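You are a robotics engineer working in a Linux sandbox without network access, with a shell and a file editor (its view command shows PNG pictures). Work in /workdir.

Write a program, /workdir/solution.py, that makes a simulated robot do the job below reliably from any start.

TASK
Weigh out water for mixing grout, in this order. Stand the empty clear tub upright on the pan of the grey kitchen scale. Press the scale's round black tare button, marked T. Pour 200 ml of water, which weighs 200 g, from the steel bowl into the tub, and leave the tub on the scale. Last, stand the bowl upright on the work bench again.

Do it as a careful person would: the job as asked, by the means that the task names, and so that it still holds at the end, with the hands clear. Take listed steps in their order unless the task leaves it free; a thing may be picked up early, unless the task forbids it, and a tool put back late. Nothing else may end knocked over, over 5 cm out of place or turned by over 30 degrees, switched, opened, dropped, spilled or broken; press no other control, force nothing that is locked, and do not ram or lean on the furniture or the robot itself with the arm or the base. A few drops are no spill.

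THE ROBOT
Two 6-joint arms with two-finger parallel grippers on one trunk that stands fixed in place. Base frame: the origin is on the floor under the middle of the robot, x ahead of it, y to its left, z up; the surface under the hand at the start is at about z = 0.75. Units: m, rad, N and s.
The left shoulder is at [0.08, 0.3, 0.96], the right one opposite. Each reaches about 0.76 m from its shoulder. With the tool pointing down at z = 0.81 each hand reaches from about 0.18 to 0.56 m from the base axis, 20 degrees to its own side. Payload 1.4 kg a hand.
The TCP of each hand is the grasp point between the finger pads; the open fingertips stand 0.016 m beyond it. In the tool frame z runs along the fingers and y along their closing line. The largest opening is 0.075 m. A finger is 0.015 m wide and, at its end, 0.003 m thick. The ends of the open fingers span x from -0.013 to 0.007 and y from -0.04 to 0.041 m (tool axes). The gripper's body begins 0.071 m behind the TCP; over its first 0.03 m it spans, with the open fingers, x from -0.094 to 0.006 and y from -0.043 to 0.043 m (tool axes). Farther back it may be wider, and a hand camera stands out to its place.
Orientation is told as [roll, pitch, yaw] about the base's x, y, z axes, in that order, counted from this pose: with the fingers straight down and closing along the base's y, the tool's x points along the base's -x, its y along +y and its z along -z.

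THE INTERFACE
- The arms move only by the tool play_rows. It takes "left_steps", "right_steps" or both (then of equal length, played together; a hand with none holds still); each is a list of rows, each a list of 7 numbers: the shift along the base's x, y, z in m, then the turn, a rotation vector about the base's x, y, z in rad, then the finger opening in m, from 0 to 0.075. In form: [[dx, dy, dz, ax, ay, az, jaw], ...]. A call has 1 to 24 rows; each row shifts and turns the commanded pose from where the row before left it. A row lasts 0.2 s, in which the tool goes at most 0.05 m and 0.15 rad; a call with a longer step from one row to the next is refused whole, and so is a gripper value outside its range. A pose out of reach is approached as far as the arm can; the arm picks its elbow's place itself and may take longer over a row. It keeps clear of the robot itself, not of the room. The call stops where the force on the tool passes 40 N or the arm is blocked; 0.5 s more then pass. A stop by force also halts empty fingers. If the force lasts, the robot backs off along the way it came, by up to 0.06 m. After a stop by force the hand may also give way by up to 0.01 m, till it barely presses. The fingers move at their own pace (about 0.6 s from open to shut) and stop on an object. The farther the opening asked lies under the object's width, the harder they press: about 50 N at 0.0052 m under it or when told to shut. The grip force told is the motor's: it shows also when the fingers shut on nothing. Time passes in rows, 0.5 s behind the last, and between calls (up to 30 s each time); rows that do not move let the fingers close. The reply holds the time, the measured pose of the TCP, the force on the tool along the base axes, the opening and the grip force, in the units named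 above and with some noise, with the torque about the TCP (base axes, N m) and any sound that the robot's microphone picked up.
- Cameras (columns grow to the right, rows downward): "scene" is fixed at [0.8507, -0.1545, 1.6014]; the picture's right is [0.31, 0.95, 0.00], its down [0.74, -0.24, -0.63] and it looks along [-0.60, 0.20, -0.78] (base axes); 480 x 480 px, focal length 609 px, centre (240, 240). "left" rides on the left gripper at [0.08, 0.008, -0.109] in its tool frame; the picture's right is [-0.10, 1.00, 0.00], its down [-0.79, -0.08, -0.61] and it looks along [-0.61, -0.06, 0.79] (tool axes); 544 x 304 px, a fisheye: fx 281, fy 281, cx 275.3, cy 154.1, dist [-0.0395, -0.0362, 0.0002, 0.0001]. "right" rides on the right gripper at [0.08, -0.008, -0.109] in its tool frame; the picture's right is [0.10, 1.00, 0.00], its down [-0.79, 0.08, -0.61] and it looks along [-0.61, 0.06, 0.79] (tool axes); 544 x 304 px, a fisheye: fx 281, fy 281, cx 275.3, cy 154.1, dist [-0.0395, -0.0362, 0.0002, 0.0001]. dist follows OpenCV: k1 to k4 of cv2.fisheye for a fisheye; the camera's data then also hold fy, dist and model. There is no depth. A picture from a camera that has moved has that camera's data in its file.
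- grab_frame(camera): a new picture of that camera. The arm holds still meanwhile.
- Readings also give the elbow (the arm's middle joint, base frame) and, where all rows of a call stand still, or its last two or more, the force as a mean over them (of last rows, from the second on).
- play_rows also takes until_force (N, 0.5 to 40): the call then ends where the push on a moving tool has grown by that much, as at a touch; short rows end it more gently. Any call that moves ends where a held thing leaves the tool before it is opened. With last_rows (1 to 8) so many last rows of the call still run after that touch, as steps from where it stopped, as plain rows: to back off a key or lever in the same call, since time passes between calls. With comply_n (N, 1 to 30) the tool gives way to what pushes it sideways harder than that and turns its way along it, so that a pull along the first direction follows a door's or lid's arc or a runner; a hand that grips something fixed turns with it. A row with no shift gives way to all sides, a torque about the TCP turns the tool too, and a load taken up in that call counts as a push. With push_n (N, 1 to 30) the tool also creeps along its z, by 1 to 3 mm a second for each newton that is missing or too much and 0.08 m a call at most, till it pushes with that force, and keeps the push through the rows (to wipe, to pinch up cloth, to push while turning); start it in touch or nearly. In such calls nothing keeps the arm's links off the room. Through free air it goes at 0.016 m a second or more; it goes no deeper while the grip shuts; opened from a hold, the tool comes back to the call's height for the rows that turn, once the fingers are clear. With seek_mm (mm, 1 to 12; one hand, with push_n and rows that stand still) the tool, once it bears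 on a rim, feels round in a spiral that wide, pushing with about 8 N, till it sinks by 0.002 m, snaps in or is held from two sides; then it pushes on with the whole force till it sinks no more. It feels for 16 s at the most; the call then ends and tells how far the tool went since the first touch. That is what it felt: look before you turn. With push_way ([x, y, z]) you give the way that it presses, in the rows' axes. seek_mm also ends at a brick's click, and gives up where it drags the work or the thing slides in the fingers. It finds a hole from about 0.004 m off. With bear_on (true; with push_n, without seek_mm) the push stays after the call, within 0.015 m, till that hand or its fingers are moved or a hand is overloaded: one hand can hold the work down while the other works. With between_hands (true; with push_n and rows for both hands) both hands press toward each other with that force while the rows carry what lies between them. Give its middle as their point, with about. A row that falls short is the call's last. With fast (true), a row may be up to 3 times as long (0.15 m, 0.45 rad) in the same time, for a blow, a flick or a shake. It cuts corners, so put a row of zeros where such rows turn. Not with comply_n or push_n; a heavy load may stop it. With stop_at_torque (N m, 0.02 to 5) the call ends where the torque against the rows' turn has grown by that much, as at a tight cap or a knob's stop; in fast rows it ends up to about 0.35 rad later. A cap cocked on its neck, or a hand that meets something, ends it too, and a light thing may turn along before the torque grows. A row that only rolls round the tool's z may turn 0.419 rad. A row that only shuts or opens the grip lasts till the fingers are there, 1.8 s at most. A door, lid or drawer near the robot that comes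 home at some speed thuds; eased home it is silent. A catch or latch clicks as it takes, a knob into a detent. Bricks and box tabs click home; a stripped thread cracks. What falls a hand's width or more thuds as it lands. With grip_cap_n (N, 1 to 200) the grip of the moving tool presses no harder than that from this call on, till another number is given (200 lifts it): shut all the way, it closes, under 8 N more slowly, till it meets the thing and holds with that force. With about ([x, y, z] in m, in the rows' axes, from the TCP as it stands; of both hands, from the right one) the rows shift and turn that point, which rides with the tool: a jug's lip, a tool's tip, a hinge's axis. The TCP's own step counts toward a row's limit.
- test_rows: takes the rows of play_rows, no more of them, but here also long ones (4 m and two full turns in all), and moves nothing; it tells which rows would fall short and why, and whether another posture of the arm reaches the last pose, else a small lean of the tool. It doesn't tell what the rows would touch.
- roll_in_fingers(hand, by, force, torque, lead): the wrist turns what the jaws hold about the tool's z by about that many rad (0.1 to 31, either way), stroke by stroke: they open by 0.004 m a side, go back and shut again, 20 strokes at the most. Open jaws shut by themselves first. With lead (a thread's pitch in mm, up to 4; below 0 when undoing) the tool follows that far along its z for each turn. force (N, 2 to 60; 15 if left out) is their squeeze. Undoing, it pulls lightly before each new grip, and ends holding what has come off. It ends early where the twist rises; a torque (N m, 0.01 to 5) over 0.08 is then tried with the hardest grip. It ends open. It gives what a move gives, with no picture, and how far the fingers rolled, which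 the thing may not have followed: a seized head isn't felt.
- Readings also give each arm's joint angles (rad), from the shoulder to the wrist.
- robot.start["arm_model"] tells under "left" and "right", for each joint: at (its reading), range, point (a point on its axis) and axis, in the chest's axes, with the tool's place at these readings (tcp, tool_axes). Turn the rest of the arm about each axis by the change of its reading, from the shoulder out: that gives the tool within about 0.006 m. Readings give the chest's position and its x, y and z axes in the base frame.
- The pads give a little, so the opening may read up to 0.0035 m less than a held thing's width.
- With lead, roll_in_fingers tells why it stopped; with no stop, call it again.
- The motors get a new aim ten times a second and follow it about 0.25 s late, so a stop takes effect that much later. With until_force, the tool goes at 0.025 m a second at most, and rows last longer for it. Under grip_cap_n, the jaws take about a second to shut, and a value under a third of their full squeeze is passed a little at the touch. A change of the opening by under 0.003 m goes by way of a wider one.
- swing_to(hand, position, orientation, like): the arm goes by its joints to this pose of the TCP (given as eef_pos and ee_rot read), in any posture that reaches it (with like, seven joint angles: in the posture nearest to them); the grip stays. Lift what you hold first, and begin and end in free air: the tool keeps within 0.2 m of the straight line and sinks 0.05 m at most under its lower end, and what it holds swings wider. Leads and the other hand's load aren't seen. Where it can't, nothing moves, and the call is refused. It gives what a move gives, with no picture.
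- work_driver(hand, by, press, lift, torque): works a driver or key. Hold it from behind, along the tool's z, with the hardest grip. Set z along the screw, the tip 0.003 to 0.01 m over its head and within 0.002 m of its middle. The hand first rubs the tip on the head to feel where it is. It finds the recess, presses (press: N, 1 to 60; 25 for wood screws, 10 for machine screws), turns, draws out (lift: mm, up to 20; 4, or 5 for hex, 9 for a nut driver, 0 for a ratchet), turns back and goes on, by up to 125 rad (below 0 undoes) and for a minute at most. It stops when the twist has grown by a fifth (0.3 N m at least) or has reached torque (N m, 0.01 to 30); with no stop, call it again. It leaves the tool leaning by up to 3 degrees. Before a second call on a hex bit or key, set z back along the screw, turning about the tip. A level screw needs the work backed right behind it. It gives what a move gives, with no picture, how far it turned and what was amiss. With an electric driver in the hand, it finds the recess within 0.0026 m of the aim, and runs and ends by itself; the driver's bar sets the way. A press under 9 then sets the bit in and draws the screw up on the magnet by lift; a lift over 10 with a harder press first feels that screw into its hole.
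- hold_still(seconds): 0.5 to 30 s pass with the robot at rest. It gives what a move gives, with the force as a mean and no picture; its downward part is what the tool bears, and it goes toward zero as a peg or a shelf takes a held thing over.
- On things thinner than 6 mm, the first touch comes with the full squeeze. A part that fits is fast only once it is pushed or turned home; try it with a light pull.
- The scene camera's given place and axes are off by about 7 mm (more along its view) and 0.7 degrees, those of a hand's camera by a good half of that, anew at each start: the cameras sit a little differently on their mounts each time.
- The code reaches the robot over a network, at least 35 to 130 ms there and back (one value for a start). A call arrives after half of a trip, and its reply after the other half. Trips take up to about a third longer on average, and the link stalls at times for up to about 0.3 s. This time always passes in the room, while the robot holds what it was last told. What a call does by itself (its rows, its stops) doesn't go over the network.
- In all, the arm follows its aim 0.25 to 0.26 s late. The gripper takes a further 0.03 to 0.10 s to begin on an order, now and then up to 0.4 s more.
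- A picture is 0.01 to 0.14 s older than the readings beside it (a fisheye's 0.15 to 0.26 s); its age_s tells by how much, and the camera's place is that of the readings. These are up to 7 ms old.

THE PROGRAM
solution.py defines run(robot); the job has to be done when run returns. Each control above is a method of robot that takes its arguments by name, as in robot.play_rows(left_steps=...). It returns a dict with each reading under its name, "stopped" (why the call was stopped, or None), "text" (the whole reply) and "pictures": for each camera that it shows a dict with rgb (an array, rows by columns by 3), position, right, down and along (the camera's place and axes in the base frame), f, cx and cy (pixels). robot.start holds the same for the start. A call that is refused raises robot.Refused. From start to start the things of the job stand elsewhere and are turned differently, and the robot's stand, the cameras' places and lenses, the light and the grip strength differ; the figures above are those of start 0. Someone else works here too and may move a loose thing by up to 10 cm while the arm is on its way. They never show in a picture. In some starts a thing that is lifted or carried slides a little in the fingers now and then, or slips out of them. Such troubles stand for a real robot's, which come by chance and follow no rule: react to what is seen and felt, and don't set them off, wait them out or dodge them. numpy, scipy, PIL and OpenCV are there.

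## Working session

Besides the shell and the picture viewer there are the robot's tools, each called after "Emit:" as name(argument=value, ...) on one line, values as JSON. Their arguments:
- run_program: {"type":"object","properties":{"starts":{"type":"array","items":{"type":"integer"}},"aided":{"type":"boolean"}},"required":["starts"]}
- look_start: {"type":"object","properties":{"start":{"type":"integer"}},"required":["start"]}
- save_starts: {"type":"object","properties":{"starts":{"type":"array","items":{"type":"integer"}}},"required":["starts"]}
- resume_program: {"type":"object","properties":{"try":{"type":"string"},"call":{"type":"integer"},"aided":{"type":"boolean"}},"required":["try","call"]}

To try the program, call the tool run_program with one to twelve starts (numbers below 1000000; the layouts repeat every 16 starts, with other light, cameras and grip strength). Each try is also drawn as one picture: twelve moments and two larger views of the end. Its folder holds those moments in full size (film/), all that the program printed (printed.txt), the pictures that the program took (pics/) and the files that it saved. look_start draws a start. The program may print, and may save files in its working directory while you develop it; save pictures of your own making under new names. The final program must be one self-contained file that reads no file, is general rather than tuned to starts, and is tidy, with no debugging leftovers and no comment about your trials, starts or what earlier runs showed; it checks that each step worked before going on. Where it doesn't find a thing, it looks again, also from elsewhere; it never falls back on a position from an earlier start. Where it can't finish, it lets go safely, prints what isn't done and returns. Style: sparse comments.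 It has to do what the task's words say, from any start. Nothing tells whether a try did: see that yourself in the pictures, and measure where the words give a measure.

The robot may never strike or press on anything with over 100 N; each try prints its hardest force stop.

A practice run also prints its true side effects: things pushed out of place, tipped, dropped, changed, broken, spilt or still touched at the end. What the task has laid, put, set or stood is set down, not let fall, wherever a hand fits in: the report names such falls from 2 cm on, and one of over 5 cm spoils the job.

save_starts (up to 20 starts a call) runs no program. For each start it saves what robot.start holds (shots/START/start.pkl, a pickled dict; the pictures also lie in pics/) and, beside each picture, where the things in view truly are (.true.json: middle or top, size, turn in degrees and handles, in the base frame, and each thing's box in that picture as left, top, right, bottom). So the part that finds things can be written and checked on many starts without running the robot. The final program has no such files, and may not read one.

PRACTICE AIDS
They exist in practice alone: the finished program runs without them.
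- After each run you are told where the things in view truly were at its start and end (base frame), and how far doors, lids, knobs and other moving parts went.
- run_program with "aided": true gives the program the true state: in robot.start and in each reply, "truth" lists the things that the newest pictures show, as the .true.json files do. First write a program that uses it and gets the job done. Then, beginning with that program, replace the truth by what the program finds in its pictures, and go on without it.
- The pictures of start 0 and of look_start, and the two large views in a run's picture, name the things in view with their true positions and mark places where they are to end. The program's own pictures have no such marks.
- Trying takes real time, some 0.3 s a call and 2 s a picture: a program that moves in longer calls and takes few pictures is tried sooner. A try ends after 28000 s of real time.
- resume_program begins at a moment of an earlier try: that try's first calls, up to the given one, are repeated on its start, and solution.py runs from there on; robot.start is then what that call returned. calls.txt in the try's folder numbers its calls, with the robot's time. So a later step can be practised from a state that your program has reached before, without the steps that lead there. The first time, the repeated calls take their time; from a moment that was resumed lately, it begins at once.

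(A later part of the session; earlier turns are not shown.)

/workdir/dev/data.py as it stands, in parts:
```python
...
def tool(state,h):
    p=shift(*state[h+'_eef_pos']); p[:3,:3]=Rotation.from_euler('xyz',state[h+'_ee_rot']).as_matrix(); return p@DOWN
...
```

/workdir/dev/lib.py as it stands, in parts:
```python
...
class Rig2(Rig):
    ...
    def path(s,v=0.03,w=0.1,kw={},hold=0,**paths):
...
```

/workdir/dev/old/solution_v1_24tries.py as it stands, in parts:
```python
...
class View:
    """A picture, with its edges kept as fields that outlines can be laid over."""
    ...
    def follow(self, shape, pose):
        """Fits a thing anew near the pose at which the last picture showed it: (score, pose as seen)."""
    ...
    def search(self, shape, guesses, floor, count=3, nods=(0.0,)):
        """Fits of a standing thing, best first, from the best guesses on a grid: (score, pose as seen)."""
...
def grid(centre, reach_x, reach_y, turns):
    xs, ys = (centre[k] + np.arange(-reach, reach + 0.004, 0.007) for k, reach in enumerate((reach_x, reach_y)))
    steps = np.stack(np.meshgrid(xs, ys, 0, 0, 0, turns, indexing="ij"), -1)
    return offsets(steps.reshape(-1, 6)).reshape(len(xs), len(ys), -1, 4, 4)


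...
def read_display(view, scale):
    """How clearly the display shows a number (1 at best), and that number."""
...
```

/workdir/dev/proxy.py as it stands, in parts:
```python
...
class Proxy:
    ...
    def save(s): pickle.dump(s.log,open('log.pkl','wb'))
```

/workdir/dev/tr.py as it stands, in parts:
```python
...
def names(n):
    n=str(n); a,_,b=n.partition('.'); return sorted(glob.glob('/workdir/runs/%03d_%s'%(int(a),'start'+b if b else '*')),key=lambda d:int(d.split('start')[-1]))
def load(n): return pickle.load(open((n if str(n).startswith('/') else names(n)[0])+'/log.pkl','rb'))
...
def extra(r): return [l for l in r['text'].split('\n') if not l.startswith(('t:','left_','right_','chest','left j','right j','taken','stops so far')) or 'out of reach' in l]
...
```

```bash
cd /workdir/dev; python rep.py 36 2>&1 | cut -c1-260; python - <<'EOF'
import tr, numpy as np
for s in ('77777','2007'):
    L=tr.load('36.'+s); print(s)
    for i,x in enumerate(L):
        if 'tare' in x['tag'] and x['call']=='play_rows':
            r=x['r']; b=x['truth'].get('kitchen scale tare button')
            print(i,r['t'],x['tag'][-10:],np.round((np.array(r['right_eef_pos'])-b['centre'])*1000,1),r['right_contact_force'],b.get('now'),tr.extra(r))
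EOF
```

```text
== 036_start2007
9 3.4 finish.survey | scale s 126 l 116 r 132 | tub ['scene3', 'left4', 'right5'] [[122, 71], [95, 65], [122, 79]] 122(-6 1 -3 1°) 94(-8 -7 -2 1°) 122(-6 5 0 2°) at [0.396 0.247] 0
16 19.2 finish.carry_tub.reach_tub | scale s 127 r 132 | tub ['scene12', 'right13'] [[119, 71], [118, 80]] 119(-6 2 -3 1°) 118(-4 4 1 2°) at [0.396 0.247] 0
26 29.8 finish.carry_tub.regard | scale s 126 r 134 | held ['scene22', 'right23'] 159 err (-2 0 1 2°) lean 1 true 1 vs expected [-2 -3 -3 -1  1  1] gap 0.0123
32 35.8 finish.carry_tub.regard | scale s 128 r 132 | held ['scene28', 'right29'] 169 err (-1 0 2 1°) lean 3 true 4 vs expected [ 3 10 -3  1 -1 -1] gap 0.0122
38 42.2 finish.carry_tub.regard | scale s 117 r 129 | held ['scene34', 'right35'] 164 err (-1 0 1 0°) lean 4 true 4 vs expected [ 5  8 -5  1 -2 -1] gap 0.0122
52 56.9 finish.watch | scale s 119 l 120 r 128 | tub ['scene46', 'left47', 'right48'] [[102, 57], [84, 59], [92, 67]] 102(0 -1 -1 -1°) 83(0 -2 -2 1°) 92(2 4 -2 -1°) at [ 0.486 -0.069] 0
  ! 58 72.7 finish.work.tare.press ['heard: click']
68 81.0 finish.tare.watch | scale r 88 s 121 l 122 r 129 | grams [(0.92, 0), (0.97, 0), (0.95, 0)]
69 81.0 finish.tare.watch | scale | grams [(0.92, 0), (0.97, 0), (0.95, 0)]
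70 81.0 finish.tare.watch | scale | bowl ['scene62', 'left63', 'right64'] [[127, 44], [59, 44], [82, 36]] 127(4 0 0) 58(11 -12 -6) 81(7 0 -2) at [ 0.391 -0.335] 0
75 87.0 finish.draw_bowl_near.take_bowl.sight_bowl | scale | bowl ['right74'] [[92]] 92(-3 9 -3) at [ 0.391 -0.335] 0
94 108.7 finish.draw_bowl_near.watch | scale s 121 l 124 r 128 | bowl ['scene88', 'left89', 'right90'] [[128, 42], [54, 45], [72, 36]] 127(3 -1 -2) 53(10 -10 -4) 72(6 -1 -3) at [ 0.367 -0.303] 0
99 117.0 finish.take_bowl.sight_bowl | scale | bowl ['left98'] [[68]] 68(-4 -14 16) at [ 0.367 -0.303] 0
101 117.0 finish.take_bowl.sight_bowl | scale | bowl ['right100'] [[92]] 91(-3 9 -3) at [ 0.367 -0.303] 0
111 132.7 finish.add_water | scale | tub ['scene110'] [[94, 54]] 94(-2 0 -2 1°) at [ 0.486 -0.069] 0
202 200.8 finish.watch | scale s 119 l 125 r 128 | grams [(0.9, 201), (0.95, 201), (0.92, 201)]
203 200.8 finish.watch | scale | bowl ['scene196', 'left197', 'right198'] [[134, 44], [58, 42], [75, 40]] 133(3 -1 -1) 58(7 -9 -3) 74(4 -2 -1) at [ 0.378 -0.306] 0
pour t 145-172, worst likeness 0.94: 3@0.510 4 11 30@0.546 49 68 84@0.584 101 114 133@0.624 149 166 178@0.652 188 180 180@0.636 183 184 188@0.658 193@0.662 198@0.662 201@0.542
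{'rest': 220, 'restpic': 30, 'pour': 204, 'pourpic': 59} end 200.8 calls 142 pictures 50
== 036_start31415
9 3.3 finish.survey | scale s 116 l 113 r 129 | tub ['scene3', 'left4', 'right5'] [[113, 61], [77, 60], [109, 70]] 113(-4 9 -3 0°) 77(-5 2 1 0°) 108(-5 11 3 1°) at [0.396 0.247] 0
16 18.5 finish.carry_tub.reach_tub | scale s 117 r 130 | tub ['scene12', 'right13'] [[113, 63], [104, 68]] 113(-4 9 -3 0°) 103(-4 12 1 1°) at [0.396 0.247] 0
26 28.6 finish.carry_tub.regard | scale s 117 r 130 | held ['scene22', 'right23'] 157 err (-1 9 3 1°) lean 1 true 1 vs expected [-4  5 -2  0  1 -1] gap 0.0125
32 34.4 finish.carry_tub.regard | scale s 118 r 130 | held ['scene28', 'right29'] 167 err (-1 8 2 1°) lean 1 true 3 vs expected [ 0 10 -5  1  0  0] gap 0.0125
38 40.5 finish.carry_tub.regard | scale s 111 r 122 | held ['scene34', 'right35'] 129 err (-2 7 1 0°) lean 4 true 5 vs expected [ 4  7 -5  1 -2 -1] gap 0.0125
52 54.8 finish.watch | scale s 98 l 115 r 121 | tub ['scene46', 'left47', 'right48'] [[87, 64], [76, 76], [84, 63]] 86(-2 6 -2 -1°) 75(-2 5 -2 0°) 83(1 12 -2 0°) at [ 0.484 -0.065] 0
  ! 59 70.8 finish.work.tare.press ['heard: click']
69 78.9 finish.tare.watch | scale r 91 s 104 l 116 r 124 | grams [(0.91, 0), (0.94, 0), (0.95, 0)]
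70 78.9 finish.tare.watch | scale | grams [(0.91, 0), (0.94, 0), (0.95, 0)]
71 78.9 finish.tare.watch | scale | bowl ['scene63', 'left64', 'right65'] [[110, 45], [45, 44], [83, 35]] 110(2 6 5) 43(-1 9 -1) 82(1 9 -3) at [ 0.391 -0.335] 0
76 84.6 finish.draw_bowl_near.take_bowl.sight_bowl | scale | bowl ['right75'] [[89]] 88(1 8 -1) at [ 0.391 -0.335] 0
95 105.4 finish.draw_bowl_near.watch | scale s 101 l 118 r 124 | bowl ['scene89', 'left90', 'right91'] [[115, 115], [50, 45], [81, 39]] 115(0 7 6) 49(2 2 -3) 81(-1 7 -3) at [ 0.375 -0.3  ] 0
100 113.1 finish.take_bowl.sight_bowl | scale | bowl ['left99'] [[60]] 59(-8 -5 24) at [ 0.375 -0.3  ] 0
102 113.1 finish.take_bowl.sight_bowl | scale | bowl ['right101'] [[92]] 92(2 7 -1) at [ 0.375 -0.3  ] 0
112 128.3 finish.add_water | scale | tub ['scene111'] [[86, 64]] 86(-3 6 -3 -2°) at [ 0.484 -0.065] 0
206 194.1 finish.watch | scale s 95 l 117 r 119 | grams [(0.78, 200), (0.89, 200), (0.89, 200)]
207 194.1 finish.watch | scale | bowl ['scene200', 'left201', 'right202'] [[120, 51], [50, 49], [78, 39]] 120(1 7 7) 48(2 3 -3) 78(-3 8 0) at [ 0.382 -0.301] 0
pour t 140-166, worst likeness 0.94: 0@0.510 0 0 7@0.570 36 59 76@0.597 83 96 115@0.637 132 143 157@0.674 172 186 178@0.565 178 179 180@0.686 185 189@0.700 196@0.701 200@0.581
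{'rest': 213, 'restpic': 27, 'pour': 202, 'pourpic': 49} end 194.1 calls 145 pictures 51
== 036_start77777
9 3.3 finish.survey | scale s 112 l 114 r 132 | tub ['scene3', 'left4', 'right5'] [[121, 48], [98, 64], [118, 89]] 121(-2 5 3 0°) 97(-7 0 -6 1°) 118(-6 9 1 0°) at [0.35  0.229] 0
16 19.1 finish.carry_tub.reach_tub | scale s 113 r 133 | tub ['scene12', 'right13'] [[116, 53], [113, 79]] 116(-2 5 4 0°) 112(-5 7 2 0°) at [0.35  0.229] 0
26 29.2 finish.carry_tub.regard | scale s 113 r 132 | held ['scene22', 'right23'] 183 err (-5 5 2 0°) lean 1 true 1 vs expected [ 1 -2  0 -1  1  6] gap 0.0137
32 34.2 finish.carry_tub.regard | scale s 111 r 129 | held ['scene28', 'right29'] 166 err (-5 3 2 -1°) lean 0 true 1 vs expected [ 2 -2  0  0 -1 -1] gap 0.0137
38 40.2 finish.carry_tub.regard | scale s 81 r 125 | held ['scene34', 'right35'] 148 err (-6 4 0 0°) lean 1 true 1 vs expected [ 2  1 -1 -1  0  0] gap 0.0137
52 54.1 finish.watch | scale s 95 l 121 r 122 | tub ['scene46', 'left47', 'right48'] [[101, 54], [92, 92], [88, 64]] 101(-6 3 -2 0°) 91(-5 1 -3 0°) 88(-5 6 -1 -2°) at [ 0.44  -0.017] 0
110 117.0 finish.tare.watch | scale r 92 r 93 r 91 r 93 s 95 l 123 r 124 | grams [(0.88, 321), (0.93, 321), (0.92, 321)]
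111 117.0 upset ["the scale isn't tared"]
119 119.3 finish.watch | scale s 95 l 123 r 123 | tub ['scene113', 'left114', 'right115'] [[100, 53], [91, 68], [87, 60]] 100(-6 4 -2 0°) 90(-6 2 -3 0°) 86(-4 7 -2 -1°) at [ 0.44  -0.017] 0
  ! 128 136.3 finish.work.tare.press ['heard: click']
138 144.5 finish.tare.watch | scale r 93 s 97 l 125 r 127 | grams [(0.92, 0), (0.96, 0), (0.95, 0)]
139 144.5 finish.tare.watch | scale | grams [(0.92, 0), (0.96, 0), (0.95, 0)]
140 144.5 finish.tare.watch | scale | bowl ['scene132', 'left133', 'right134'] [[123, 45], [42, 38], [84, 36]] 123(-2 5 3) 37(-13 17 0) 83(-4 3 -2) at [ 0.354 -0.302] 0
145 150.1 finish.draw_bowl_near.take_bowl.sight_bowl | scale | bowl ['right144'] [[85]] 84(6 11 -4) at [ 0.354 -0.302] 0
164 170.3 finish.draw_bowl_near.watch | scale s 96 l 124 r 127 | bowl ['scene158', 'left159', 'right160'] [[127, 48], [67, 47], [79, 35]] 127(-2 4 5) 66(-4 -10 -9) 79(-3 4 -3) at [ 0.385 -0.249] 0
169 178.3 finish.take_bowl.sight_bowl | scale | bowl ['left168'] [[83]] 83(-12 -7 1) at [ 0.385 -0.249] 0
171 178.3 finish.take_bowl.sight_bowl | scale | bowl ['right170'] [[78]] 77(7 10 -2) at [ 0.385 -0.249] 0
181 193.4 finish.add_water | scale | tub ['scene180'] [[88, 54]] 88(-6 4 -2 0°) at [ 0.44  -0.017] 0
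284 262.0 finish.watch | scale s 91 l 122 r 122 | grams [(0.81, 200), (0.92, 200), (0.9, 200)]
285 262.0 finish.watch | scale | bowl ['scene278', 'left279', 'right280'] [[126, 39], [61, 52], [82, 82]] 126(-1 6 6) 60(-5 -7 -8) 82(-6 4 0) at [ 0.38  -0.253] 0
pour t 205-234, worst likeness 0.94: 0@0.510 0 0 3@0.570 25 48 63@0.609 74 87 102@0.647 118 131 144@0.685 156 167 178@0.715 184 188 194@0.726 187 187 190@0.719 193 195@0.723 198@0.725 200@0.605
{'rest': 305, 'restpic': 39, 'pour': 227, 'pourpic': 57} end 262.0 calls 207 pictures 64
== 036_start123456
9 3.4 finish.survey | scale s 128 l 117 r 129 | tub ['scene3', 'left4', 'right5'] [[129, 83], [91, 53], [126, 81]] 128(5 5 2 1°) 91(3 -6 -5 1°) 126(6 10 1 0°) at [0.359 0.258] 0
16 19.6 finish.carry_tub.reach_tub | scale s 130 r 125 | tub ['scene12', 'right13'] [[125, 79], [125, 82]] 125(5 5 2 1°) 125(4 7 1 2°) at [0.359 0.258] 0
26 29.9 finish.carry_tub.regard | scale s 130 r 123 | held ['scene22', 'right23'] 172 err (4 6 2 0°) lean 1 true 1 vs expected [ 6  4 -3  1  0  1] gap 0.0136
32 35.5 finish.carry_tub.regard | scale s 130 r 123 | held ['scene28', 'right29'] 194 err (6 5 1 0°) lean 2 true 1 vs expected [ 4  1 -4  1 -1  1] gap 0.0136
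38 41.7 finish.carry_tub.regard | scale s 122 r 114 | held ['scene34', 'right35'] 161 err (6 2 1 1°) lean 1 true 3 vs expected [ 8  0 -3  0 -2  0] gap 0.0136
52 55.8 finish.watch | scale s 121 l 119 r 115 | tub ['scene46', 'left47', 'right48'] [[107, 69], [77, 52], [93, 65]] 106(10 1 5 1°) 76(5 2 -2 0°) 92(7 7 -2 0°) at [ 0.437 -0.069] 0
  ! 58 70.4 finish.work.tare.press ['heard: click']
68 78.3 finish.tare.watch | scale r 86 s 125 l 122 r 118 | grams [(0.91, 0), (0.97, 0), (0.94, 0)]
69 78.3 finish.tare.watch | scale | grams [(0.91, 0), (0.97, 0), (0.94, 0)]
70 78.3 finish.tare.watch | scale | bowl ['scene62', 'left63', 'right64'] [[125, 43], [65, 48], [97, 40]] 124(17 3 8) 65(12 -1 -2) 97(8 4 -1) at [ 0.333 -0.281] 0
75 83.6 finish.draw_bowl_near.take_bowl.sight_bowl | scale | bowl ['right74'] [[91]] 90(9 3 1) at [ 0.333 -0.281] 0
94 104.2 finish.draw_bowl_near.watch | scale s 125 l 123 r 127 | bowl ['scene88', 'left89', 'right90'] [[123, 45], [72, 51], [89, 39]] 123(8 2 0) 72(9 1 -2) 89(8 5 -2) at [ 0.367 -0.303] 0
99 112.0 finish.take_bowl.sight_bowl | scale | bowl ['left98'] [[76]] 75(-8 -8 5) at [ 0.367 -0.303] 0
101 112.0 finish.take_bowl.sight_bowl | scale | bowl ['right100'] [[89]] 88(8 3 0) at [ 0.367 -0.303] 0
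111 127.9 finish.add_water | scale | tub ['scene110'] [[101, 64]] 101(11 1 5 0°) at [ 0.437 -0.069] 0
229 201.6 finish.watch | scale s 117 l 123 r 125 | grams [(0.78, 200), (0.94, 200), (0.82, 200)]
230 201.6 finish.watch | scale | bowl ['scene223', 'left224', 'right225'] [[125, 47], [62, 46], [92, 38]] 125(4 1 -2) 61(10 0 -1) 92(8 4 -1) at [ 0.382 -0.316] 0
pour t 140-173, worst likeness 0.95: 0@0.510 0 0 0@0.570 0 3 27@0.648 49 63 74@0.676 87 98 113@0.723 125 142 154@0.767 165 173 182@0.788 188 192 185@0.676 185 186 186@0.797 186 187 190@0.819 194@0.821 197@0.822 200@0.702
{'rest': 219, 'restpic': 28, 'pour': 242, 'pourpic': 68} end 201.6 calls 160 pictures 59
77777
53 64.5 .work.tare [-23.5  45.   79.4] [0.7, 1.9, 1.8] -0.0 []
56 67.4 tare.press [-12.6  -9.4  41. ] [0.2, 0.7, 2.4] -0.0 []
57 68.4 tare.press [-15.4 -13.7  29. ] [-0.9, 1.5, 1.4] -0.0 []
58 69.3 tare.press [-13.9 -13.6  19.9] [-0.8, 0.0, 2.0] -0.0 []
59 70.1 tare.press [-14.4 -14.1  17.3] [-1.0, -0.2, 2.6] -0.0 []
60 70.8 tare.press [-14.9 -13.7  14.1] [0.3, 0.4, 1.6] -0.0 []
61 71.6 tare.press [-15.3 -13.4  13.8] [-1.1, -0.4, 5.4] -0.0 []
62 72.3 tare.press [-15.4 -14.   13.5] [-2.3, -0.5, 6.2] -0.0 []
63 73.1 tare.press [-15.5 -14.1  13.2] [-1.8, -0.8, 8.4] -0.0 []
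64 73.9 tare.press [-15.5 -13.8  12.7] [-4.1, -0.3, 11.9] -0.0 []
65 76.2 .work.tare [-25.3  41.   73.2] [-2.5, -3.5, -0.1] -0.0 []
68 79.0 tare.press [-20.5 -11.4  35.3] [-1.2, 0.4, 2.3] -0.0 []
69 79.8 tare.press [-21.1 -11.2  29.9] [-0.7, 0.1, 1.5] -0.0 []
70 80.8 tare.press [-21.1 -11.8  21.8] [-0.7, 0.0, 1.5] -0.0 []
71 81.5 tare.press [-20.9 -11.5  18.5] [-0.8, -0.6, 4.8] -0.0 []
72 82.3 tare.press [-21.8 -11.9  15.5] [-0.1, -0.3, 2.5] -0.0 []
73 83.0 tare.press [-22.8 -11.6  14. ] [-0.4, -0.1, 4.1] -0.0 []
74 83.8 tare.press [-22.9 -11.6  13.7] [-1.8, -2.7, 6.5] -0.0 []
75 84.5 tare.press [-22.8 -11.9  13.5] [-2.0, -0.3, 6.8] -0.0 []
76 85.3 tare.press [-22.6 -12.2  13.1] [-3.3, -2.3, 9.8] -0.0 []
77 87.6 .work.tare [-24.6  41.3  74.9] [-0.3, -3.4, 0.5] -0.0 []
80 90.5 tare.press [-14.5 -16.   37.4] [-0.5, 0.7, 1.8] -0.0 []
81 91.4 tare.press [-16.2 -18.1  30.3] [-1.2, -0.5, 2.0] -0.0 []
82 92.4 tare.press [-16.3 -18.   21. ] [-0.1, 0.1, 1.9] -0.0 []
83 93.1 tare.press [-16.7 -17.5  18.7] [-1.0, -0.1, 4.3] -0.0 []
84 94.0 tare.press [-17.8 -18.5  15.2] [0.2, 0.5, 1.2] -0.0 []
85 94.9 tare.press [-18.3 -18.1  13.8] [-1.0, -2.2, 5.3] -0.0 []
86 95.7 tare.press [-18.3 -18.2  13.7] [0.2, 0.2, 5.5] -0.0 []
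87 96.4 tare.press [-18.2 -18.5  13.3] [-0.8, -0.8, 7.2] -0.0 []
88 97.2 tare.press [-18.4 -18.8  12.8] [-3.3, -2.3, 8.7] -0.0 []
89 99.5 .work.tare [-25.3  39.9  72.5] [-0.8, -3.5, 1.6] -0.0 []
92 102.2 tare.press [-16.1  -5.7  37.5] [-1.8, -0.2, 2.0] -0.0 []
93 103.2 tare.press [-16.9  -5.4  30. ] [-0.3, 1.0, 2.4] -0.0 []
94 104.1 tare.press [-16.5  -5.1  20.4] [-0.9, 0.8, 2.3] -0.0 []
95 104.8 tare.press [-16.1  -4.6  17.6] [-0.6, 0.5, 1.2] -0.0 []
96 105.6 tare.press [-17.2  -4.8  14.1] [0.3, -0.3, 2.9] 0.0001 []
97 106.4 tare.press [-17.6  -4.5  13.9] [-0.7, -0.7, 5.4] 0.0001 []
98 107.1 tare.press [-17.7  -4.5  13.7] [-1.4, -1.4, 6.0] 0.0001 []
99 107.9 tare.press [-17.6  -4.6  13.3] [-1.6, -1.2, 7.8] 0.0 []
100 108.6 tare.press [-17.7  -4.6  13. ] [-2.3, -1.3, 9.2] -0.0 []
101 111.0 .work.tare [-24.6  40.8  72.1] [-0.5, -5.8, 0.9] -0.0 []
102 114.1 .work.tare [-25.6 -36.5 186.8] [1.1, 1.3, -0.7] -0.0 []
103 117.0 tare.watch [ -48.4 -151.4  258.6] [2.4, 0.5, 0.9] -0.0 []
120 129.3 .work.tare [-24.6  45.4  80.5] [-0.7, -0.6, 1.7] -0.0 []
123 132.2 tare.press [-13.8  -9.7  43.2] [-0.8, 0.8, 1.8] -0.0 []
124 133.1 tare.press [-13.5 -12.1  31.1] [-1.0, 0.0, 3.2] -0.0 []
125 134.1 tare.press [-13.6 -12.7  21.6] [-2.8, -2.4, 2.7] -0.0 []
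126 134.8 tare.press [-13.2 -12.   18.2] [-1.1, 0.4, 1.8] -0.0 []
127 135.6 tare.press [-13.9 -12.4  15.9] [0.3, -0.3, 3.0] -0.0 []
128 136.3 tare.press [-14.2 -12.   15.6] [0.0, -0.1, 2.7] 0.0008 ['heard: click']
129 138.5 .work.tare [-23.1  40.4  70.9] [-1.1, -3.5, 0.2] -0.0 []
130 141.7 .work.tare [-25.6 -36.4 187.1] [-0.2, 1.2, -1.5] -0.0 []
131 144.5 tare.watch [ -48.4 -151.   257.6] [0.1, 1.0, -1.0] -0.0 []
2007
53 67.8 .work.tare [-16.5  39.1  79. ] [1.1, 2.7, 1.7] -0.0 []
56 70.6 tare.press [-3.9 -5.6 34.3] [-1.5, 0.7, 1.9] -0.0 []
57 71.7 tare.press [-4.4 -7.3 23. ] [-0.3, 0.7, 2.1] -0.0 []
58 72.7 tare.press [-3.7 -6.9 15.7] [0.2, 0.1, 4.2] 0.0008 ['heard: click']
59 74.9 .work.tare [-19.6  33.5  64.5] [1.3, 0.2, -2.8] -0.0 []
60 78.1 .work.tare [-18.9 -42.5 187.8] [-3.4, -2.1, -3.2] -0.0 []
61 81.0 tare.watch [ -40.6 -157.2  257.4] [-0.3, 1.0, -1.9] -0.0 []
```

```bash
cd /workdir/dev; cat > t50.py <<'EOF'
import tr, numpy as np, glob, os
for n in range(22,37):
  for d in tr.names(n):
    if not os.path.exists(d+'/log.pkl'): continue
    L=tr.load(d); out=[]; cur=None
    for i,x in enumerate(L):
        if x['call']=='play_rows' and x['tag'].endswith('tare.press') and x['truth'].get('kitchen scale tare button'):
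            r=x['r']; b=x['truth']['kitchen scale tare button']
            cur=(np.round((np.array(r['right_eef_pos'])-b['centre'])*1000).astype(int).tolist(),'click' in r['text'],b.get('now'))
        elif cur and x['call']=='play_rows': out.append(cur); cur=None
    if out: print(d[14:],out)
EOF
python t50.py; for d in ../runs/03[12]_*; do echo -n "$(basename $d) "; ls $d/pics/*right.png | wc -l | tr '\n' ' '; awk '$1>=33 && $1<=70 {printf "%s", substr($4,1,1)}' $d/calls.txt; echo; done
```

```text
022_start36 [([5, 6, 14], True, -0.0), ([5, 6, 14], True, -0.0), ([1, 3, 16], True, 0.002)]
023_start37 [([-4, -13, 10], True, 0.002)]
023_start42 [([-6, 8, 23], True, 0.002)]
023_start44 [([-15, 6, 19], True, 0.0011)]
024_start38 [([-8, 0, 15], True, 0.0019)]
024_start39 [([-9, 0, 15], True, 0.0015)]
024_start40 [([-4, -12, 10], True, 0.0018)]
024_start41 [([-12, 15, 23], True, 0.0016)]
024_start43 [([-11, -1, 18], True, 0.0008)]
024_start45 [([2, -7, 11], True, 0.002)]
024_start46 [([-4, 5, 17], True, 0.001)]
024_start48 [([-20, 13, 19], True, 0.0009)]
024_start49 [([-3, -7, 16], True, 0.002)]
024_start50 [([-1, -6, 15], True, 0.0011)]
024_start51 [([-4, 8, 19], True, 0.0011)]
026_start3 [([-6, 8, 19], True, 0.002)]
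026_start24 [([-5, -10, 10], True, 0.0011)]
026_start38 [([-10, -1, 15], True, 0.002)]
026_start47 [([-7, 6, 26], True, 0.001)]
026_start52 [([-3, -1, 16], True, 0.0017)]
026_start53 [([0, -11, 10], True, 0.0017)]
026_start54 [([-8, 4, 15], True, 0.0017)]
026_start55 [([-6, -5, 15], True, 0.0012)]
028_start38 [([-10, 0, 14], True, 0.0019)]
028_start52 [([-3, -2, 16], True, 0.001)]
028_start54 [([-7, 2, 15], True, 0.002)]
028_start55 [([-7, -6, 16], True, 0.0017)]
028_start56 [([-7, -10, 10], True, 0.001)]
028_start57 [([-15, 6, 23], True, 0.002)]
028_start59 [([-8, 4, 18], True, 0.0016)]
028_start60 [([-17, 0, 20], True, 0.0016)]
028_start61 [([1, -5, 11], True, 0.002)]
028_start62 [([-5, 0, 17], True, 0.0018)]
028_start63 [([-11, 7, 26], True, 0.0017)]
028_start64 [([-20, 8, 20], True, 0.0016)]
029_start38 [([-10, 1, 14], True, 0.0019)]
029_start52 [([-4, 0, 16], True, 0.0017)]
029_start54 [([-8, 3, 15], True, 0.0007)]
029_start59 [([-8, 4, 17], True, 0.002)]
029_start61 [([1, -4, 12], True, 0.0016)]
029_start65 [([-8, -7, 16], True, 0.0017)]
029_start66 [([-8, 5, 13], False, 0.0006), ([-13, 7, 12], False, -0.0), ([-10, -2, 14], True, 0.0011)]
029_start67 [([-7, 5, 19], True, 0.002)]
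036_start2007 [([-4, -7, 16], True, 0.0008)]
036_start31415 [([-7, -3, 15], True, 0.0013)]
036_start77777 [([-16, -14, 13], False, -0.0), ([-23, -12, 13], False, -0.0), ([-18, -19, 13], False, -0.0), ([-18, -5, 13], False, -0.0), ([-14, -12, 16], True, 0.0008)]
036_start123456 [([-13, 14, 20], True, 0.0017)]
031_start1000 39 pgppppppgggtppggppppppppgpppppggpgpgpg
031_start1001 38 pgpppppppgggtppgppppppppppppgggtppggpp
031_start1002 36 pgpppppppgggtppgppppppppppppgggtppggpp
031_start1003 41 pgppppppppppgggtppgppppppppppppgggtppg
031_start1004 40 pgppppppppgggtppgppppppppppppgggtppggp
031_start1005 39 pgppppppppgggtppgppppppppppppgggtppggp
031_start1006 41 pgppppppppgggtppgppppppppppppgggtppggp
031_start1007 38 pgpppppppgggtppgppppppppppppgggtppggpp
031_start1008 37 pgpppppppppgggtppgppppppppppppgggtppgg
031_start1009 40 ggpgpppppppppgggtppgppppppppppppgggtpp
031_start1010 42 pgppppppgggtppgppppppppppppgggtppggppp
031_start1011 38 pgpppppppgggtppgppppppppppppgggtppggpp
032_start123456 46 pgppppppgggtppgppppppppppppgggtppggppp
032_start2004 35 pgppppppgggtppgppppppppppppgggtppggppp
032_start2005 39 pgppppppgggtppgppppppppppppgggtppggppp
032_start2006 37 pgppppppppgggtppggppppppppgpppppggpgpg
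032_start2007 38 pgpppppppgggtppgppppppppppppgggtppggpp
032_start31412 35 pgppppppppgggtppgppppppppppppgggtppggp
032_start31413 41 ppgggpgppppppgggtppgppppppppppppgggtpp
032_start31414 37 pgppppppppgggtppggppppppppgpppppggpgpg
032_start31415 51 pgpppppppgggtppgppppppppppppgggtppggpp
032_start500009 36 pgppppppgggtppgppppppppppppgggtppggppp
032_start77777 50 pgppppppppppgppppppppppgppppppppppgppp
032_start999998 38 pgppppppgggtppgppppppppppppgggtppggppp
```

```bash
cd /workdir/dev; cp old/solution_v1_24tries.py /tmp/sol1.py; cat > t51.py <<'EOF'
import sys, glob, json, os
import numpy as np, cv2
from PIL import Image
sys.path.insert(0,'/tmp')
import sol1 as S
def load(p):
    d=json.load(open(p[:-4]+'.json')); d={k:(np.array(v) if isinstance(v,list) else v) for k,v in d.items()}
    d['rgb']=np.array(Image.open(p).convert('RGB')); return d
def series(d):
    pics=sorted(glob.glob(d+'/pics/*.png'))
    sc=[i for i,p in enumerate(pics) if p.endswith('scene.png') and i+3<len(pics) and all(q.endswith('right.png') for q in pics[i+1:i+4])][-1]
    out=[]; seen=None
    for p in pics[sc+1:]:
        if not p.endswith('right.png'): break
        pic=load(p); tool=np.eye(4); tool[:3,3]=pic['position']; v=S.View(pic,tool)
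        if seen is None: s,seen=v.search(S.SCALE,S.grid((0.47,-0.045),0.09,0.06,[0.0]),S.on_bench,3)[0]
        else: s,seen=v.follow(S.SCALE,seen)
        l,g=S.read_display(v,seen); out.append((os.path.basename(p)[:3],g,round(l,2),round(s),np.round(pic['position'],3),np.round(pic['along'],3)))
        if l<S.LEGIBLE: seen=None
    return out
if __name__=='__main__':
    for run in sys.argv[1:]:
        for d in sorted(glob.glob('/workdir/runs/%s*'%run)):
            o=series(d); print(d[14:],*['%d%s'%(x[1],'' if x[2]>0.9 else '(%.2f@%s)'%(x[2],x[0])) for x in o])
            if len(run)>4:
                for x in o: print('  ',*x)
EOF
python t51.py 032_start2007 032_start31415; python t51.py 031 032
```

```text
032_start2007 3 10 19 37 56 77 92 107 124 140 158 173 183 188 194 187 187 189 190 190 191 191 195 202 208
   102 3 0.96 104 [ 0.287 -0.156  1.052] [ 0.663  0.314 -0.68 ]
   103 10 0.96 103 [ 0.287 -0.156  1.052] [ 0.663  0.314 -0.68 ]
   105 19 0.96 104 [ 0.289 -0.156  1.052] [ 0.655  0.314 -0.687]
   107 37 0.95 100 [ 0.29  -0.157  1.053] [ 0.647  0.318 -0.692]
   109 56 0.95 104 [ 0.292 -0.158  1.053] [ 0.634  0.323 -0.703]
   111 77 0.95 100 [ 0.294 -0.158  1.054] [ 0.626  0.326 -0.708]
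   113 92 0.96 103 [ 0.295 -0.159  1.056] [ 0.619  0.326 -0.714]
   116 107 0.95 102 [ 0.296 -0.16   1.055] [ 0.61   0.332 -0.72 ]
   118 124 0.94 104 [ 0.298 -0.16   1.056] [ 0.602  0.336 -0.725]
   120 140 0.94 102 [ 0.3   -0.161  1.056] [ 0.593  0.338 -0.73 ]
   122 158 0.94 101 [ 0.302 -0.161  1.057] [ 0.582  0.345 -0.736]
   124 173 0.93 101 [ 0.302 -0.16   1.057] [ 0.583  0.343 -0.736]
   126 183 0.93 101 [ 0.302 -0.16   1.057] [ 0.583  0.343 -0.736]
   128 188 0.93 101 [ 0.302 -0.16   1.057] [ 0.583  0.343 -0.736]
   130 194 0.94 102 [ 0.302 -0.16   1.058] [ 0.577  0.344 -0.741]
   134 187 0.93 105 [ 0.295 -0.158  1.05 ] [ 0.645  0.316 -0.696]
   136 187 0.93 102 [ 0.3   -0.16   1.057] [ 0.587  0.339 -0.735]
   138 189 0.93 101 [ 0.302 -0.16   1.058] [ 0.585  0.343 -0.735]
   140 190 0.93 101 [ 0.303 -0.16   1.058] [ 0.585  0.342 -0.736]
   142 190 0.93 101 [ 0.302 -0.16   1.059] [ 0.581  0.342 -0.738]
   144 191 0.94 101 [ 0.303 -0.161  1.059] [ 0.579  0.345 -0.739]
   146 191 0.94 102 [ 0.303 -0.161  1.059] [ 0.578  0.346 -0.739]
   148 195 0.93 101 [ 0.303 -0.161  1.059] [ 0.572  0.342 -0.745]
   150 202 0.94 100 [ 0.304 -0.161  1.059] [ 0.568  0.346 -0.747]
   154 208 0.94 105 [ 0.296 -0.158  1.05 ] [ 0.634  0.321 -0.703]
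032_start31415 2(0.33@140) 0(0.46@142) 0 8 21 42 60 76 93 109 124 139 150 161 172 180 190 181 181 185 187 188 189 192 193 195 195 195 195 196(0.57@200) 197(0.43@201) 198(0.38@202) 198(0.40@203) 199(0.35@204)
   140 2 0.33 74 [ 0.309 -0.163  1.038] [ 0.7    0.368 -0.612]
   142 0 0.46 76 [ 0.311 -0.162  1.036] [ 0.689  0.373 -0.622]
   144 0 0.97 84 [ 0.312 -0.164  1.036] [ 0.672  0.378 -0.637]
   145 8 0.97 83 [ 0.312 -0.164  1.036] [ 0.672  0.378 -0.637]
   147 21 0.96 86 [ 0.314 -0.164  1.037] [ 0.664  0.381 -0.643]
   149 42 0.96 91 [ 0.315 -0.165  1.037] [ 0.654  0.386 -0.651]
   151 60 0.96 91 [ 0.317 -0.166  1.038] [ 0.648  0.389 -0.655]
   153 76 0.95 90 [ 0.318 -0.165  1.039] [ 0.643  0.388 -0.66 ]
   155 93 0.96 92 [ 0.318 -0.166  1.038] [ 0.637  0.394 -0.663]
   157 109 0.95 92 [ 0.32  -0.166  1.038] [ 0.632  0.393 -0.668]
   159 124 0.97 94 [ 0.32  -0.167  1.038] [ 0.63   0.396 -0.669]
   161 139 0.96 97 [ 0.321 -0.167  1.038] [ 0.622  0.397 -0.675]
   163 150 0.95 100 [ 0.323 -0.167  1.039] [ 0.615  0.399 -0.68 ]
   166 161 0.96 105 [ 0.324 -0.168  1.04 ] [ 0.607  0.404 -0.684]
   168 172 0.94 105 [ 0.324 -0.168  1.04 ] [ 0.606  0.404 -0.685]
   170 180 0.94 104 [ 0.326 -0.168  1.041] [ 0.602  0.403 -0.689]
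   172 190 0.94 104 [ 0.326 -0.169  1.041] [ 0.602  0.403 -0.689]
   175 181 0.95 80 [ 0.319 -0.166  1.035] [ 0.657  0.378 -0.653]
   177 181 0.95 105 [ 0.324 -0.168  1.039] [ 0.605  0.403 -0.687]
   179 185 0.95 104 [ 0.324 -0.168  1.04 ] [ 0.604  0.404 -0.687]
   181 187 0.95 106 [ 0.326 -0.168  1.04 ] [ 0.602  0.406 -0.687]
   183 188 0.95 103 [ 0.326 -0.168  1.04 ] [ 0.603  0.405 -0.687]
   185 189 0.95 95 [ 0.328 -0.17   1.039] [ 0.604  0.4   -0.689]
   187 192 0.95 94 [ 0.328 -0.17   1.039] [ 0.605  0.4   -0.689]
   190 193 0.95 95 [ 0.329 -0.172  1.039] [ 0.606  0.396 -0.69 ]
   192 195 0.96 89 [ 0.329 -0.172  1.039] [ 0.606  0.396 -0.69 ]
   194 195 0.95 90 [ 0.329 -0.172  1.039] [ 0.606  0.396 -0.69 ]
   196 195 0.96 92 [ 0.33  -0.172  1.04 ] [ 0.601  0.397 -0.694]
   198 195 0.95 86 [ 0.332 -0.174  1.039] [ 0.608  0.39  -0.691]
   200 196 0.57 72 [ 0.336 -0.177  1.037] [ 0.619  0.382 -0.686]
   201 197 0.43 68 [ 0.336 -0.177  1.037] [ 0.62   0.383 -0.685]
   202 198 0.38 68 [ 0.336 -0.177  1.037] [ 0.621  0.383 -0.684]
   203 198 0.4 68 [ 0.336 -0.177  1.037] [ 0.621  0.383 -0.684]
   204 199 0.35 68 [ 0.336 -0.177  1.037] [ 0.621  0.383 -0.684]
031_start1000 0 0 0 0 0 3 38 63 75 84 98 114 132 149 163 175 181 185 191 197 188 188 192 194 195 196 199 202
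031_start1001 0 0 0 0 7 39 60 75 84 97 113 128 144 159 172 178 182 187 191 198 192 192 195 198 201
031_start1002 0 0 0 13 41 65 80 89 104 124 142 157 169 180 188 194 186 186 186 187 188 195 199
031_start1003 0 0 0 0 3 25 53 70 83 94 106 119 138 154 166 176 184 189 194 185 185 186 187 188 189 192 196 200
031_start1004 0 0 0 0 0 17 48 69 81 90 101 113 128 143 156 170 179 185 188 194 187 187 189 192 195 197 200
031_start1005 0 0 0 0 40 59 78 89 103 114 131 147 163 175 179 183 188 192 187 187 190 192 193 195 198 200
031_start1006 0 0 0 9 39 59 75 86 100 115 132 148 163 175 183 189 193 184 184 187 191 194 196 196 196 197 198 198
031_start1007 0 0 0 10 39 56 68 82 101 118 134 150 162 173 179 185 191 184 184 186 187 190 193 196 199
031_start1008 0 0 0 0 0 7 39 64 79 89 100 116 131 145 158 173 188 182 182 183 184 188 194 199
031_start1009 0 0 0 0 6 31 55 70 79 92 105 121 137 149 165 175 182 186 188 193 188 188 189 191 195 198 201
031_start1010 0 0 0 23 55 81 94 101 109 126 140 156 170 182 190 182 182 183 185 189 190 191 192 193 195 196 197 199 201
031_start1011 0 0 5 23 48 66 81 91 107 123 149 165 176 182 186 192 182 182 184 185 187 190 194 197 198
032_start123456 2 5 16 40 60 77 87 100 118 137 148 161 174 186 179 179 182 185 188 191 195 198
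032_start2004 0(0.77@099) 15 28 45 53 66 78 96 112 132 148 160 169 179 189 180 180 181 183 188 194 198
032_start2005 0 0 0 0 0 8 33 56 70 81 94 111 124 140 156 174 184 189 192 193 198 190 190 193 197 199
032_start2006 0 0 0 0 0 27 59 76 89 101 115 131 145 159 173 181 187 192 184 184 187 190 193 195 198 201
032_start2007 3 10 19 37 56 77 92 107 124 140 158 173 183 188 194 187 187 189 190 190 191 191 195 202 208
032_start31412 2 5 10 26 47 66 85 102 118 134 150 164 181 190 184 184 184 185 189 192 196 199
032_start31413 0 0 0 0 0 0 32 61 78 89 99 115 132 146 159 172 185 193 185 185 186 186 188 191 194 197 199
032_start31414 0 0 0 0 0 4 27 54 69 83 98 112 127 140 157 169 179 187 194 187 187 187 187 191 195 198
032_start31415 2(0.33@140) 0(0.46@142) 0 8 21 42 60 76 93 109 124 139 150 161 172 180 190 181 181 185 187 188 189 192 193 195 195 195 195 196(0.57@200) 197(0.43@201) 198(0.38@202) 198(0.40@203) 199(0.35@204)
032_start500009 0 0 0 16 43 66 83 94 106 121 139 158 171 179 182 185 189 196 192 192 195 198 200
032_start77777 0 0 0 0 0 0 17 45 61 76 86 103 114 128 142 156 171 180 185 190 195 186 186 189 192 193 193 193 194 197 201
032_start999998 0 0 0 0 24 52 75 88 99 113 132 147 161 172 181 186 192 185 185 187 190 191 195 198 200
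```

```bash
cd /workdir/runs/032_start31415/pics; python - <<'EOF'
from PIL import Image
import numpy as np
ims=[np.array(Image.open('%s_right.png'%n).convert('RGB')) for n in ('145','172','185','196','198','202')]
Image.fromarray(np.vstack([np.hstack(ims[i:i+2]) for i in (0,2,4)])).save('/tmp/a.png')
EOF
```

```text
(no output)
```

View /tmp/a.png

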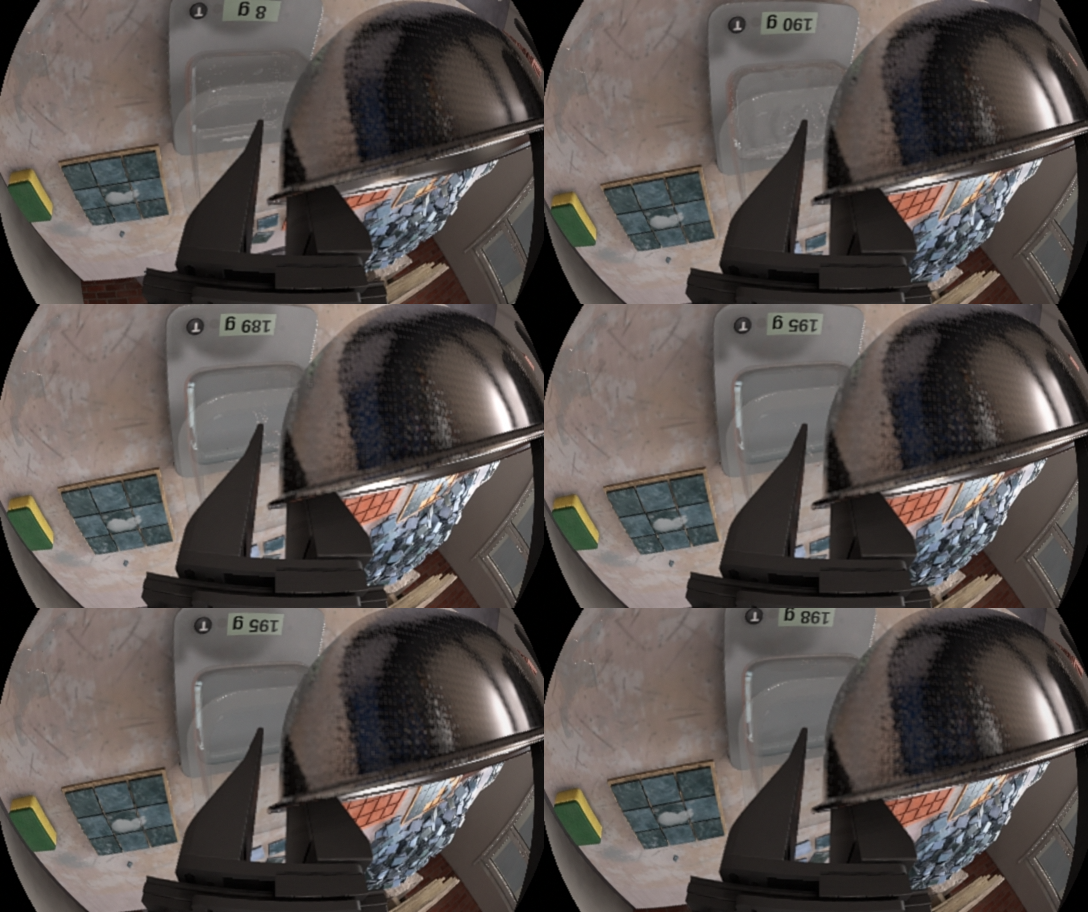

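```bash
cd /workdir; cat > solution.py <<'EOF'
def run(robot):
    print(robot.start["text"])
    for camera in ("scene", "left", "right"):
        r = robot.grab_frame(camera=camera)
    for t in r.get("truth", []):
        if t["name"].startswith(("water", "reject")):
            print(t)
EOF
cd dev; cat t46.py; python - <<'EOF'
import tr, numpy as np
L=tr.load('36.31415')
print([ (j['range']) for j in L[0]['r']['arm_model']['right']['joints']] if 'joints' in L[0]['r']['arm_model']['right'] else L[0]['r']['arm_model']['right'])
for i,x in enumerate(L):
    if x['call']=='play_rows' and 'pour' in x['tag']:
        r=x['r']; print(i,r['t'],r['right_eef_pos'],r['right_ee_rot'],r['right_joint angles'],r['left_joint angles'])
EOF
```

```text
from data import *
from see import *
for n in sys.argv[1:]:
  for d in tr.names(n):
    L=tr.load(d); print(d[14:]); tilt=None; k=0; done=False
    rows=[]
    for i,x in enumerate(L):
        if x['call']=='note' and x['tag']=='weigh': tilt=x['what'][3]; g=x['what'][2]
        if x['call']=='play_rows' and ('.pour' in x['tag'] or 'add_water.carry' in x['tag']):
            r=x['r']; b=x['truth']['water bowl']; rows.append((b['tilt'],i,tilt,np.delete(r['left_joint angles'],2),np.delete(r['right_joint angles'],2),x['tag'][-12:],np.round((np.array(b['centre'])-x['truth']['reject tub']['centre'])*1000)))
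        if x['call']=='play_rows' and 'set_down' in x['tag'] and any('tip' in r[5] for r in rows): break
    top=max(rows,key=lambda r:(r[2] or 0))
    for r in (rows[1],top): print('  ',*r)
{'at': [0.00489, 0.46775, 0.0, 1.62839, 1.04423, 1.579, -0.00384], 'range': [[-2.58309, 3.01942], [-1.53589, 2.05949], [0.0, 0.0], [0.03491, 3.05433], [-1.53589, 1.53589], [0.03491, 3.10669], [-2.05949, 2.05949]], 'point': [[0.06, -0.3, -0.0409], [0.08, -0.2999, 0.0], [0.08, -0.2999, 0.0], [0.199, -0.2993, 0.2356], [0.4411, -0.2981, 0.1646], [0.4807, -0.2979, 0.0907], [0.4412, -0.2984, 0.0554]], 'axis': [[0.0, 0.0, 1.0], [-0.0049, 1.0, 0.0], [0.0, 0.0, 0.0], [-0.0049, 1.0, 0.0], [-0.0049, 1.0, 0.0], [-1.0, -0.0049, -0.0012], [0.0012, -0.0081, -1.0]], 'slides': [False, False, False, False, False, False, False], 'tcp': [0.3974, -0.2999, -0.0757], 'tool_axes': [[-1.0, -0.0088, -0.0012], [-0.0088, 0.9999, -0.0081], [0.0012, -0.0081, -1.0]]}
115 138.4 [0.3811, -0.1019, 0.97] [0.406, -0.133, 0.026] [0.368, 0.307, 0.0, 1.557, 1.014, 1.234, 0.36] [0.824, 0.295, 0.0, 1.337, 1.082, 1.045, -0.454]
116 139.4 [0.3811, -0.1019, 0.97] [0.406, -0.133, 0.026] [0.367, 0.307, 0.0, 1.557, 1.014, 1.234, 0.36] [0.824, 0.295, 0.0, 1.337, 1.082, 1.045, -0.454]
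117 140.5 [0.3869, -0.1095, 0.9602] [0.37, -0.119, 0.044] [0.354, 0.347, 0.0, 1.529, 1.037, 1.255, 0.325] [0.813, 0.309, 0.0, 1.37, 1.016, 1.016, -0.433]
122 141.7 [0.387, -0.1103, 0.9578] [0.374, -0.089, 0.045] [0.347, 0.374, 0.0, 1.506, 1.061, 1.241, 0.319] [0.803, 0.335, 0.0, 1.337, 1.042, 0.991, -0.433]
125 142.6 [0.3885, -0.1111, 0.9578] [0.387, -0.072, 0.042] [0.337, 0.389, 0.0, 1.489, 1.077, 1.222, 0.314] [0.798, 0.375, 0.0, 1.267, 1.098, 0.983, -0.431]
128 143.5 [0.3887, -0.1099, 0.9573] [0.394, -0.052, 0.045] [0.335, 0.408, 0.0, 1.468, 1.098, 1.21, 0.311] [0.792, 0.394, 0.0, 1.236, 1.127, 0.972, -0.428]
131 144.4 [0.3887, -0.1109, 0.9572] [0.395, -0.05, 0.044] [0.332, 0.41, 0.0, 1.468, 1.1, 1.208, 0.309] [0.791, 0.401, 0.0, 1.225, 1.133, 0.969, -0.429]
134 145.3 [0.3888, -0.1109, 0.9572] [0.395, -0.05, 0.044] [0.332, 0.41, 0.0, 1.468, 1.1, 1.208, 0.309] [0.791, 0.401, 0.0, 1.225, 1.133, 0.969, -0.429]
137 146.3 [0.3901, -0.1108, 0.9576] [0.399, -0.045, 0.038] [0.328, 0.417, 0.0, 1.457, 1.105, 1.201, 0.311] [0.787, 0.421, 0.0, 1.189, 1.162, 0.965, -0.433]
140 147.2 [0.3905, -0.111, 0.9559] [0.402, -0.033, 0.04] [0.325, 0.429, 0.0, 1.447, 1.117, 1.196, 0.307] [0.784, 0.435, 0.0, 1.173, 1.175, 0.956, -0.433]
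143 148.2 [0.391, -0.1109, 0.9564] [0.41, -0.019, 0.044] [0.321, 0.443, 0.0, 1.429, 1.133, 1.182, 0.3] [0.78, 0.457, 0.0, 1.133, 1.208, 0.951, -0.431]
146 149.1 [0.3912, -0.1113, 0.9561] [0.412, -0.01, 0.04] [0.318, 0.45, 0.0, 1.422, 1.14, 1.178, 0.3] [0.777, 0.468, 0.0, 1.117, 1.218, 0.946, -0.431]
149 150.2 [0.3904, -0.1107, 0.9558] [0.421, -0.002, 0.038] [0.316, 0.454, 0.0, 1.422, 1.143, 1.168, 0.302] [0.777, 0.489, 0.0, 1.079, 1.253, 0.942, -0.435]
152 151.2 [0.3913, -0.1107, 0.9558] [0.42, 0.012, 0.039] [0.314, 0.468, 0.0, 1.401, 1.161, 1.164, 0.302] [0.77, 0.504, 0.0, 1.054, 1.272, 0.932, -0.438]
155 152.1 [0.3918, -0.1114, 0.9553] [0.428, 0.019, 0.038] [0.309, 0.476, 0.0, 1.395, 1.168, 1.154, 0.297] [0.77, 0.525, 0.0, 1.021, 1.297, 0.93, -0.438]
158 153.0 [0.3919, -0.1114, 0.9553] [0.428, 0.019, 0.038] [0.309, 0.476, 0.0, 1.395, 1.168, 1.155, 0.297] [0.77, 0.524, 0.0, 1.021, 1.297, 0.93, -0.438]
161 154.1 [0.3935, -0.1119, 0.9549] [0.38, -0.066, 0.044] [0.333, 0.415, 0.0, 1.463, 1.087, 1.227, 0.309] [0.787, 0.393, 0.0, 1.253, 1.094, 0.969, -0.424]
165 158.0 [0.3917, -0.1107, 0.9564] [0.419, 0.007, 0.04] [0.316, 0.466, 0.0, 1.401, 1.161, 1.168, 0.3] [0.771, 0.499, 0.0, 1.063, 1.264, 0.934, -0.433]
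168 158.9 [0.392, -0.1112, 0.9567] [0.422, 0.009, 0.037] [0.312, 0.468, 0.0, 1.4, 1.161, 1.162, 0.3] [0.771, 0.511, 0.0, 1.04, 1.281, 0.934, -0.436]
171 159.8 [0.3916, -0.1108, 0.9564] [0.422, 0.023, 0.037] [0.312, 0.478, 0.0, 1.388, 1.176, 1.159, 0.3] [0.766, 0.522, 0.0, 1.023, 1.297, 0.923, -0.438]
174 160.8 [0.3919, -0.111, 0.9564] [0.422, 0.023, 0.037] [0.311, 0.478, 0.0, 1.388, 1.176, 1.159, 0.3] [0.766, 0.525, 0.0, 1.016, 1.302, 0.923, -0.44]
177 161.7 [0.3924, -0.1113, 0.9557] [0.427, 0.03, 0.038] [0.307, 0.489, 0.0, 1.377, 1.183, 1.152, 0.295] [0.764, 0.539, 0.0, 0.993, 1.316, 0.922, -0.438]
180 162.6 [0.3924, -0.1113, 0.9557] [0.427, 0.03, 0.038] [0.307, 0.489, 0.0, 1.377, 1.183, 1.152, 0.295] [0.764, 0.541, 0.0, 0.993, 1.316, 0.922, -0.438]
183 163.7 [0.3932, -0.1119, 0.9541] [0.385, -0.056, 0.039] [0.33, 0.421, 0.0, 1.459, 1.093, 1.218, 0.309] [0.784, 0.41, 0.0, 1.225, 1.119, 0.96, -0.426]
187 167.9 [0.3928, -0.111, 0.9715] [0.318, -0.22, 0.052] [0.379, 0.29, 0.0, 1.548, 0.991, 1.339, 0.328] [0.831, 0.223, 0.0, 1.491, 0.876, 1.056, -0.41]
188 170.1 [0.3999, -0.113, 0.9888] [0.143, -0.578, 0.133] [0.494, 0.065, 0.0, 1.791, 0.696, 1.63, 0.302] [0.932, -0.038, 0.0, 1.993, 0.312, 1.286, -0.449]
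```

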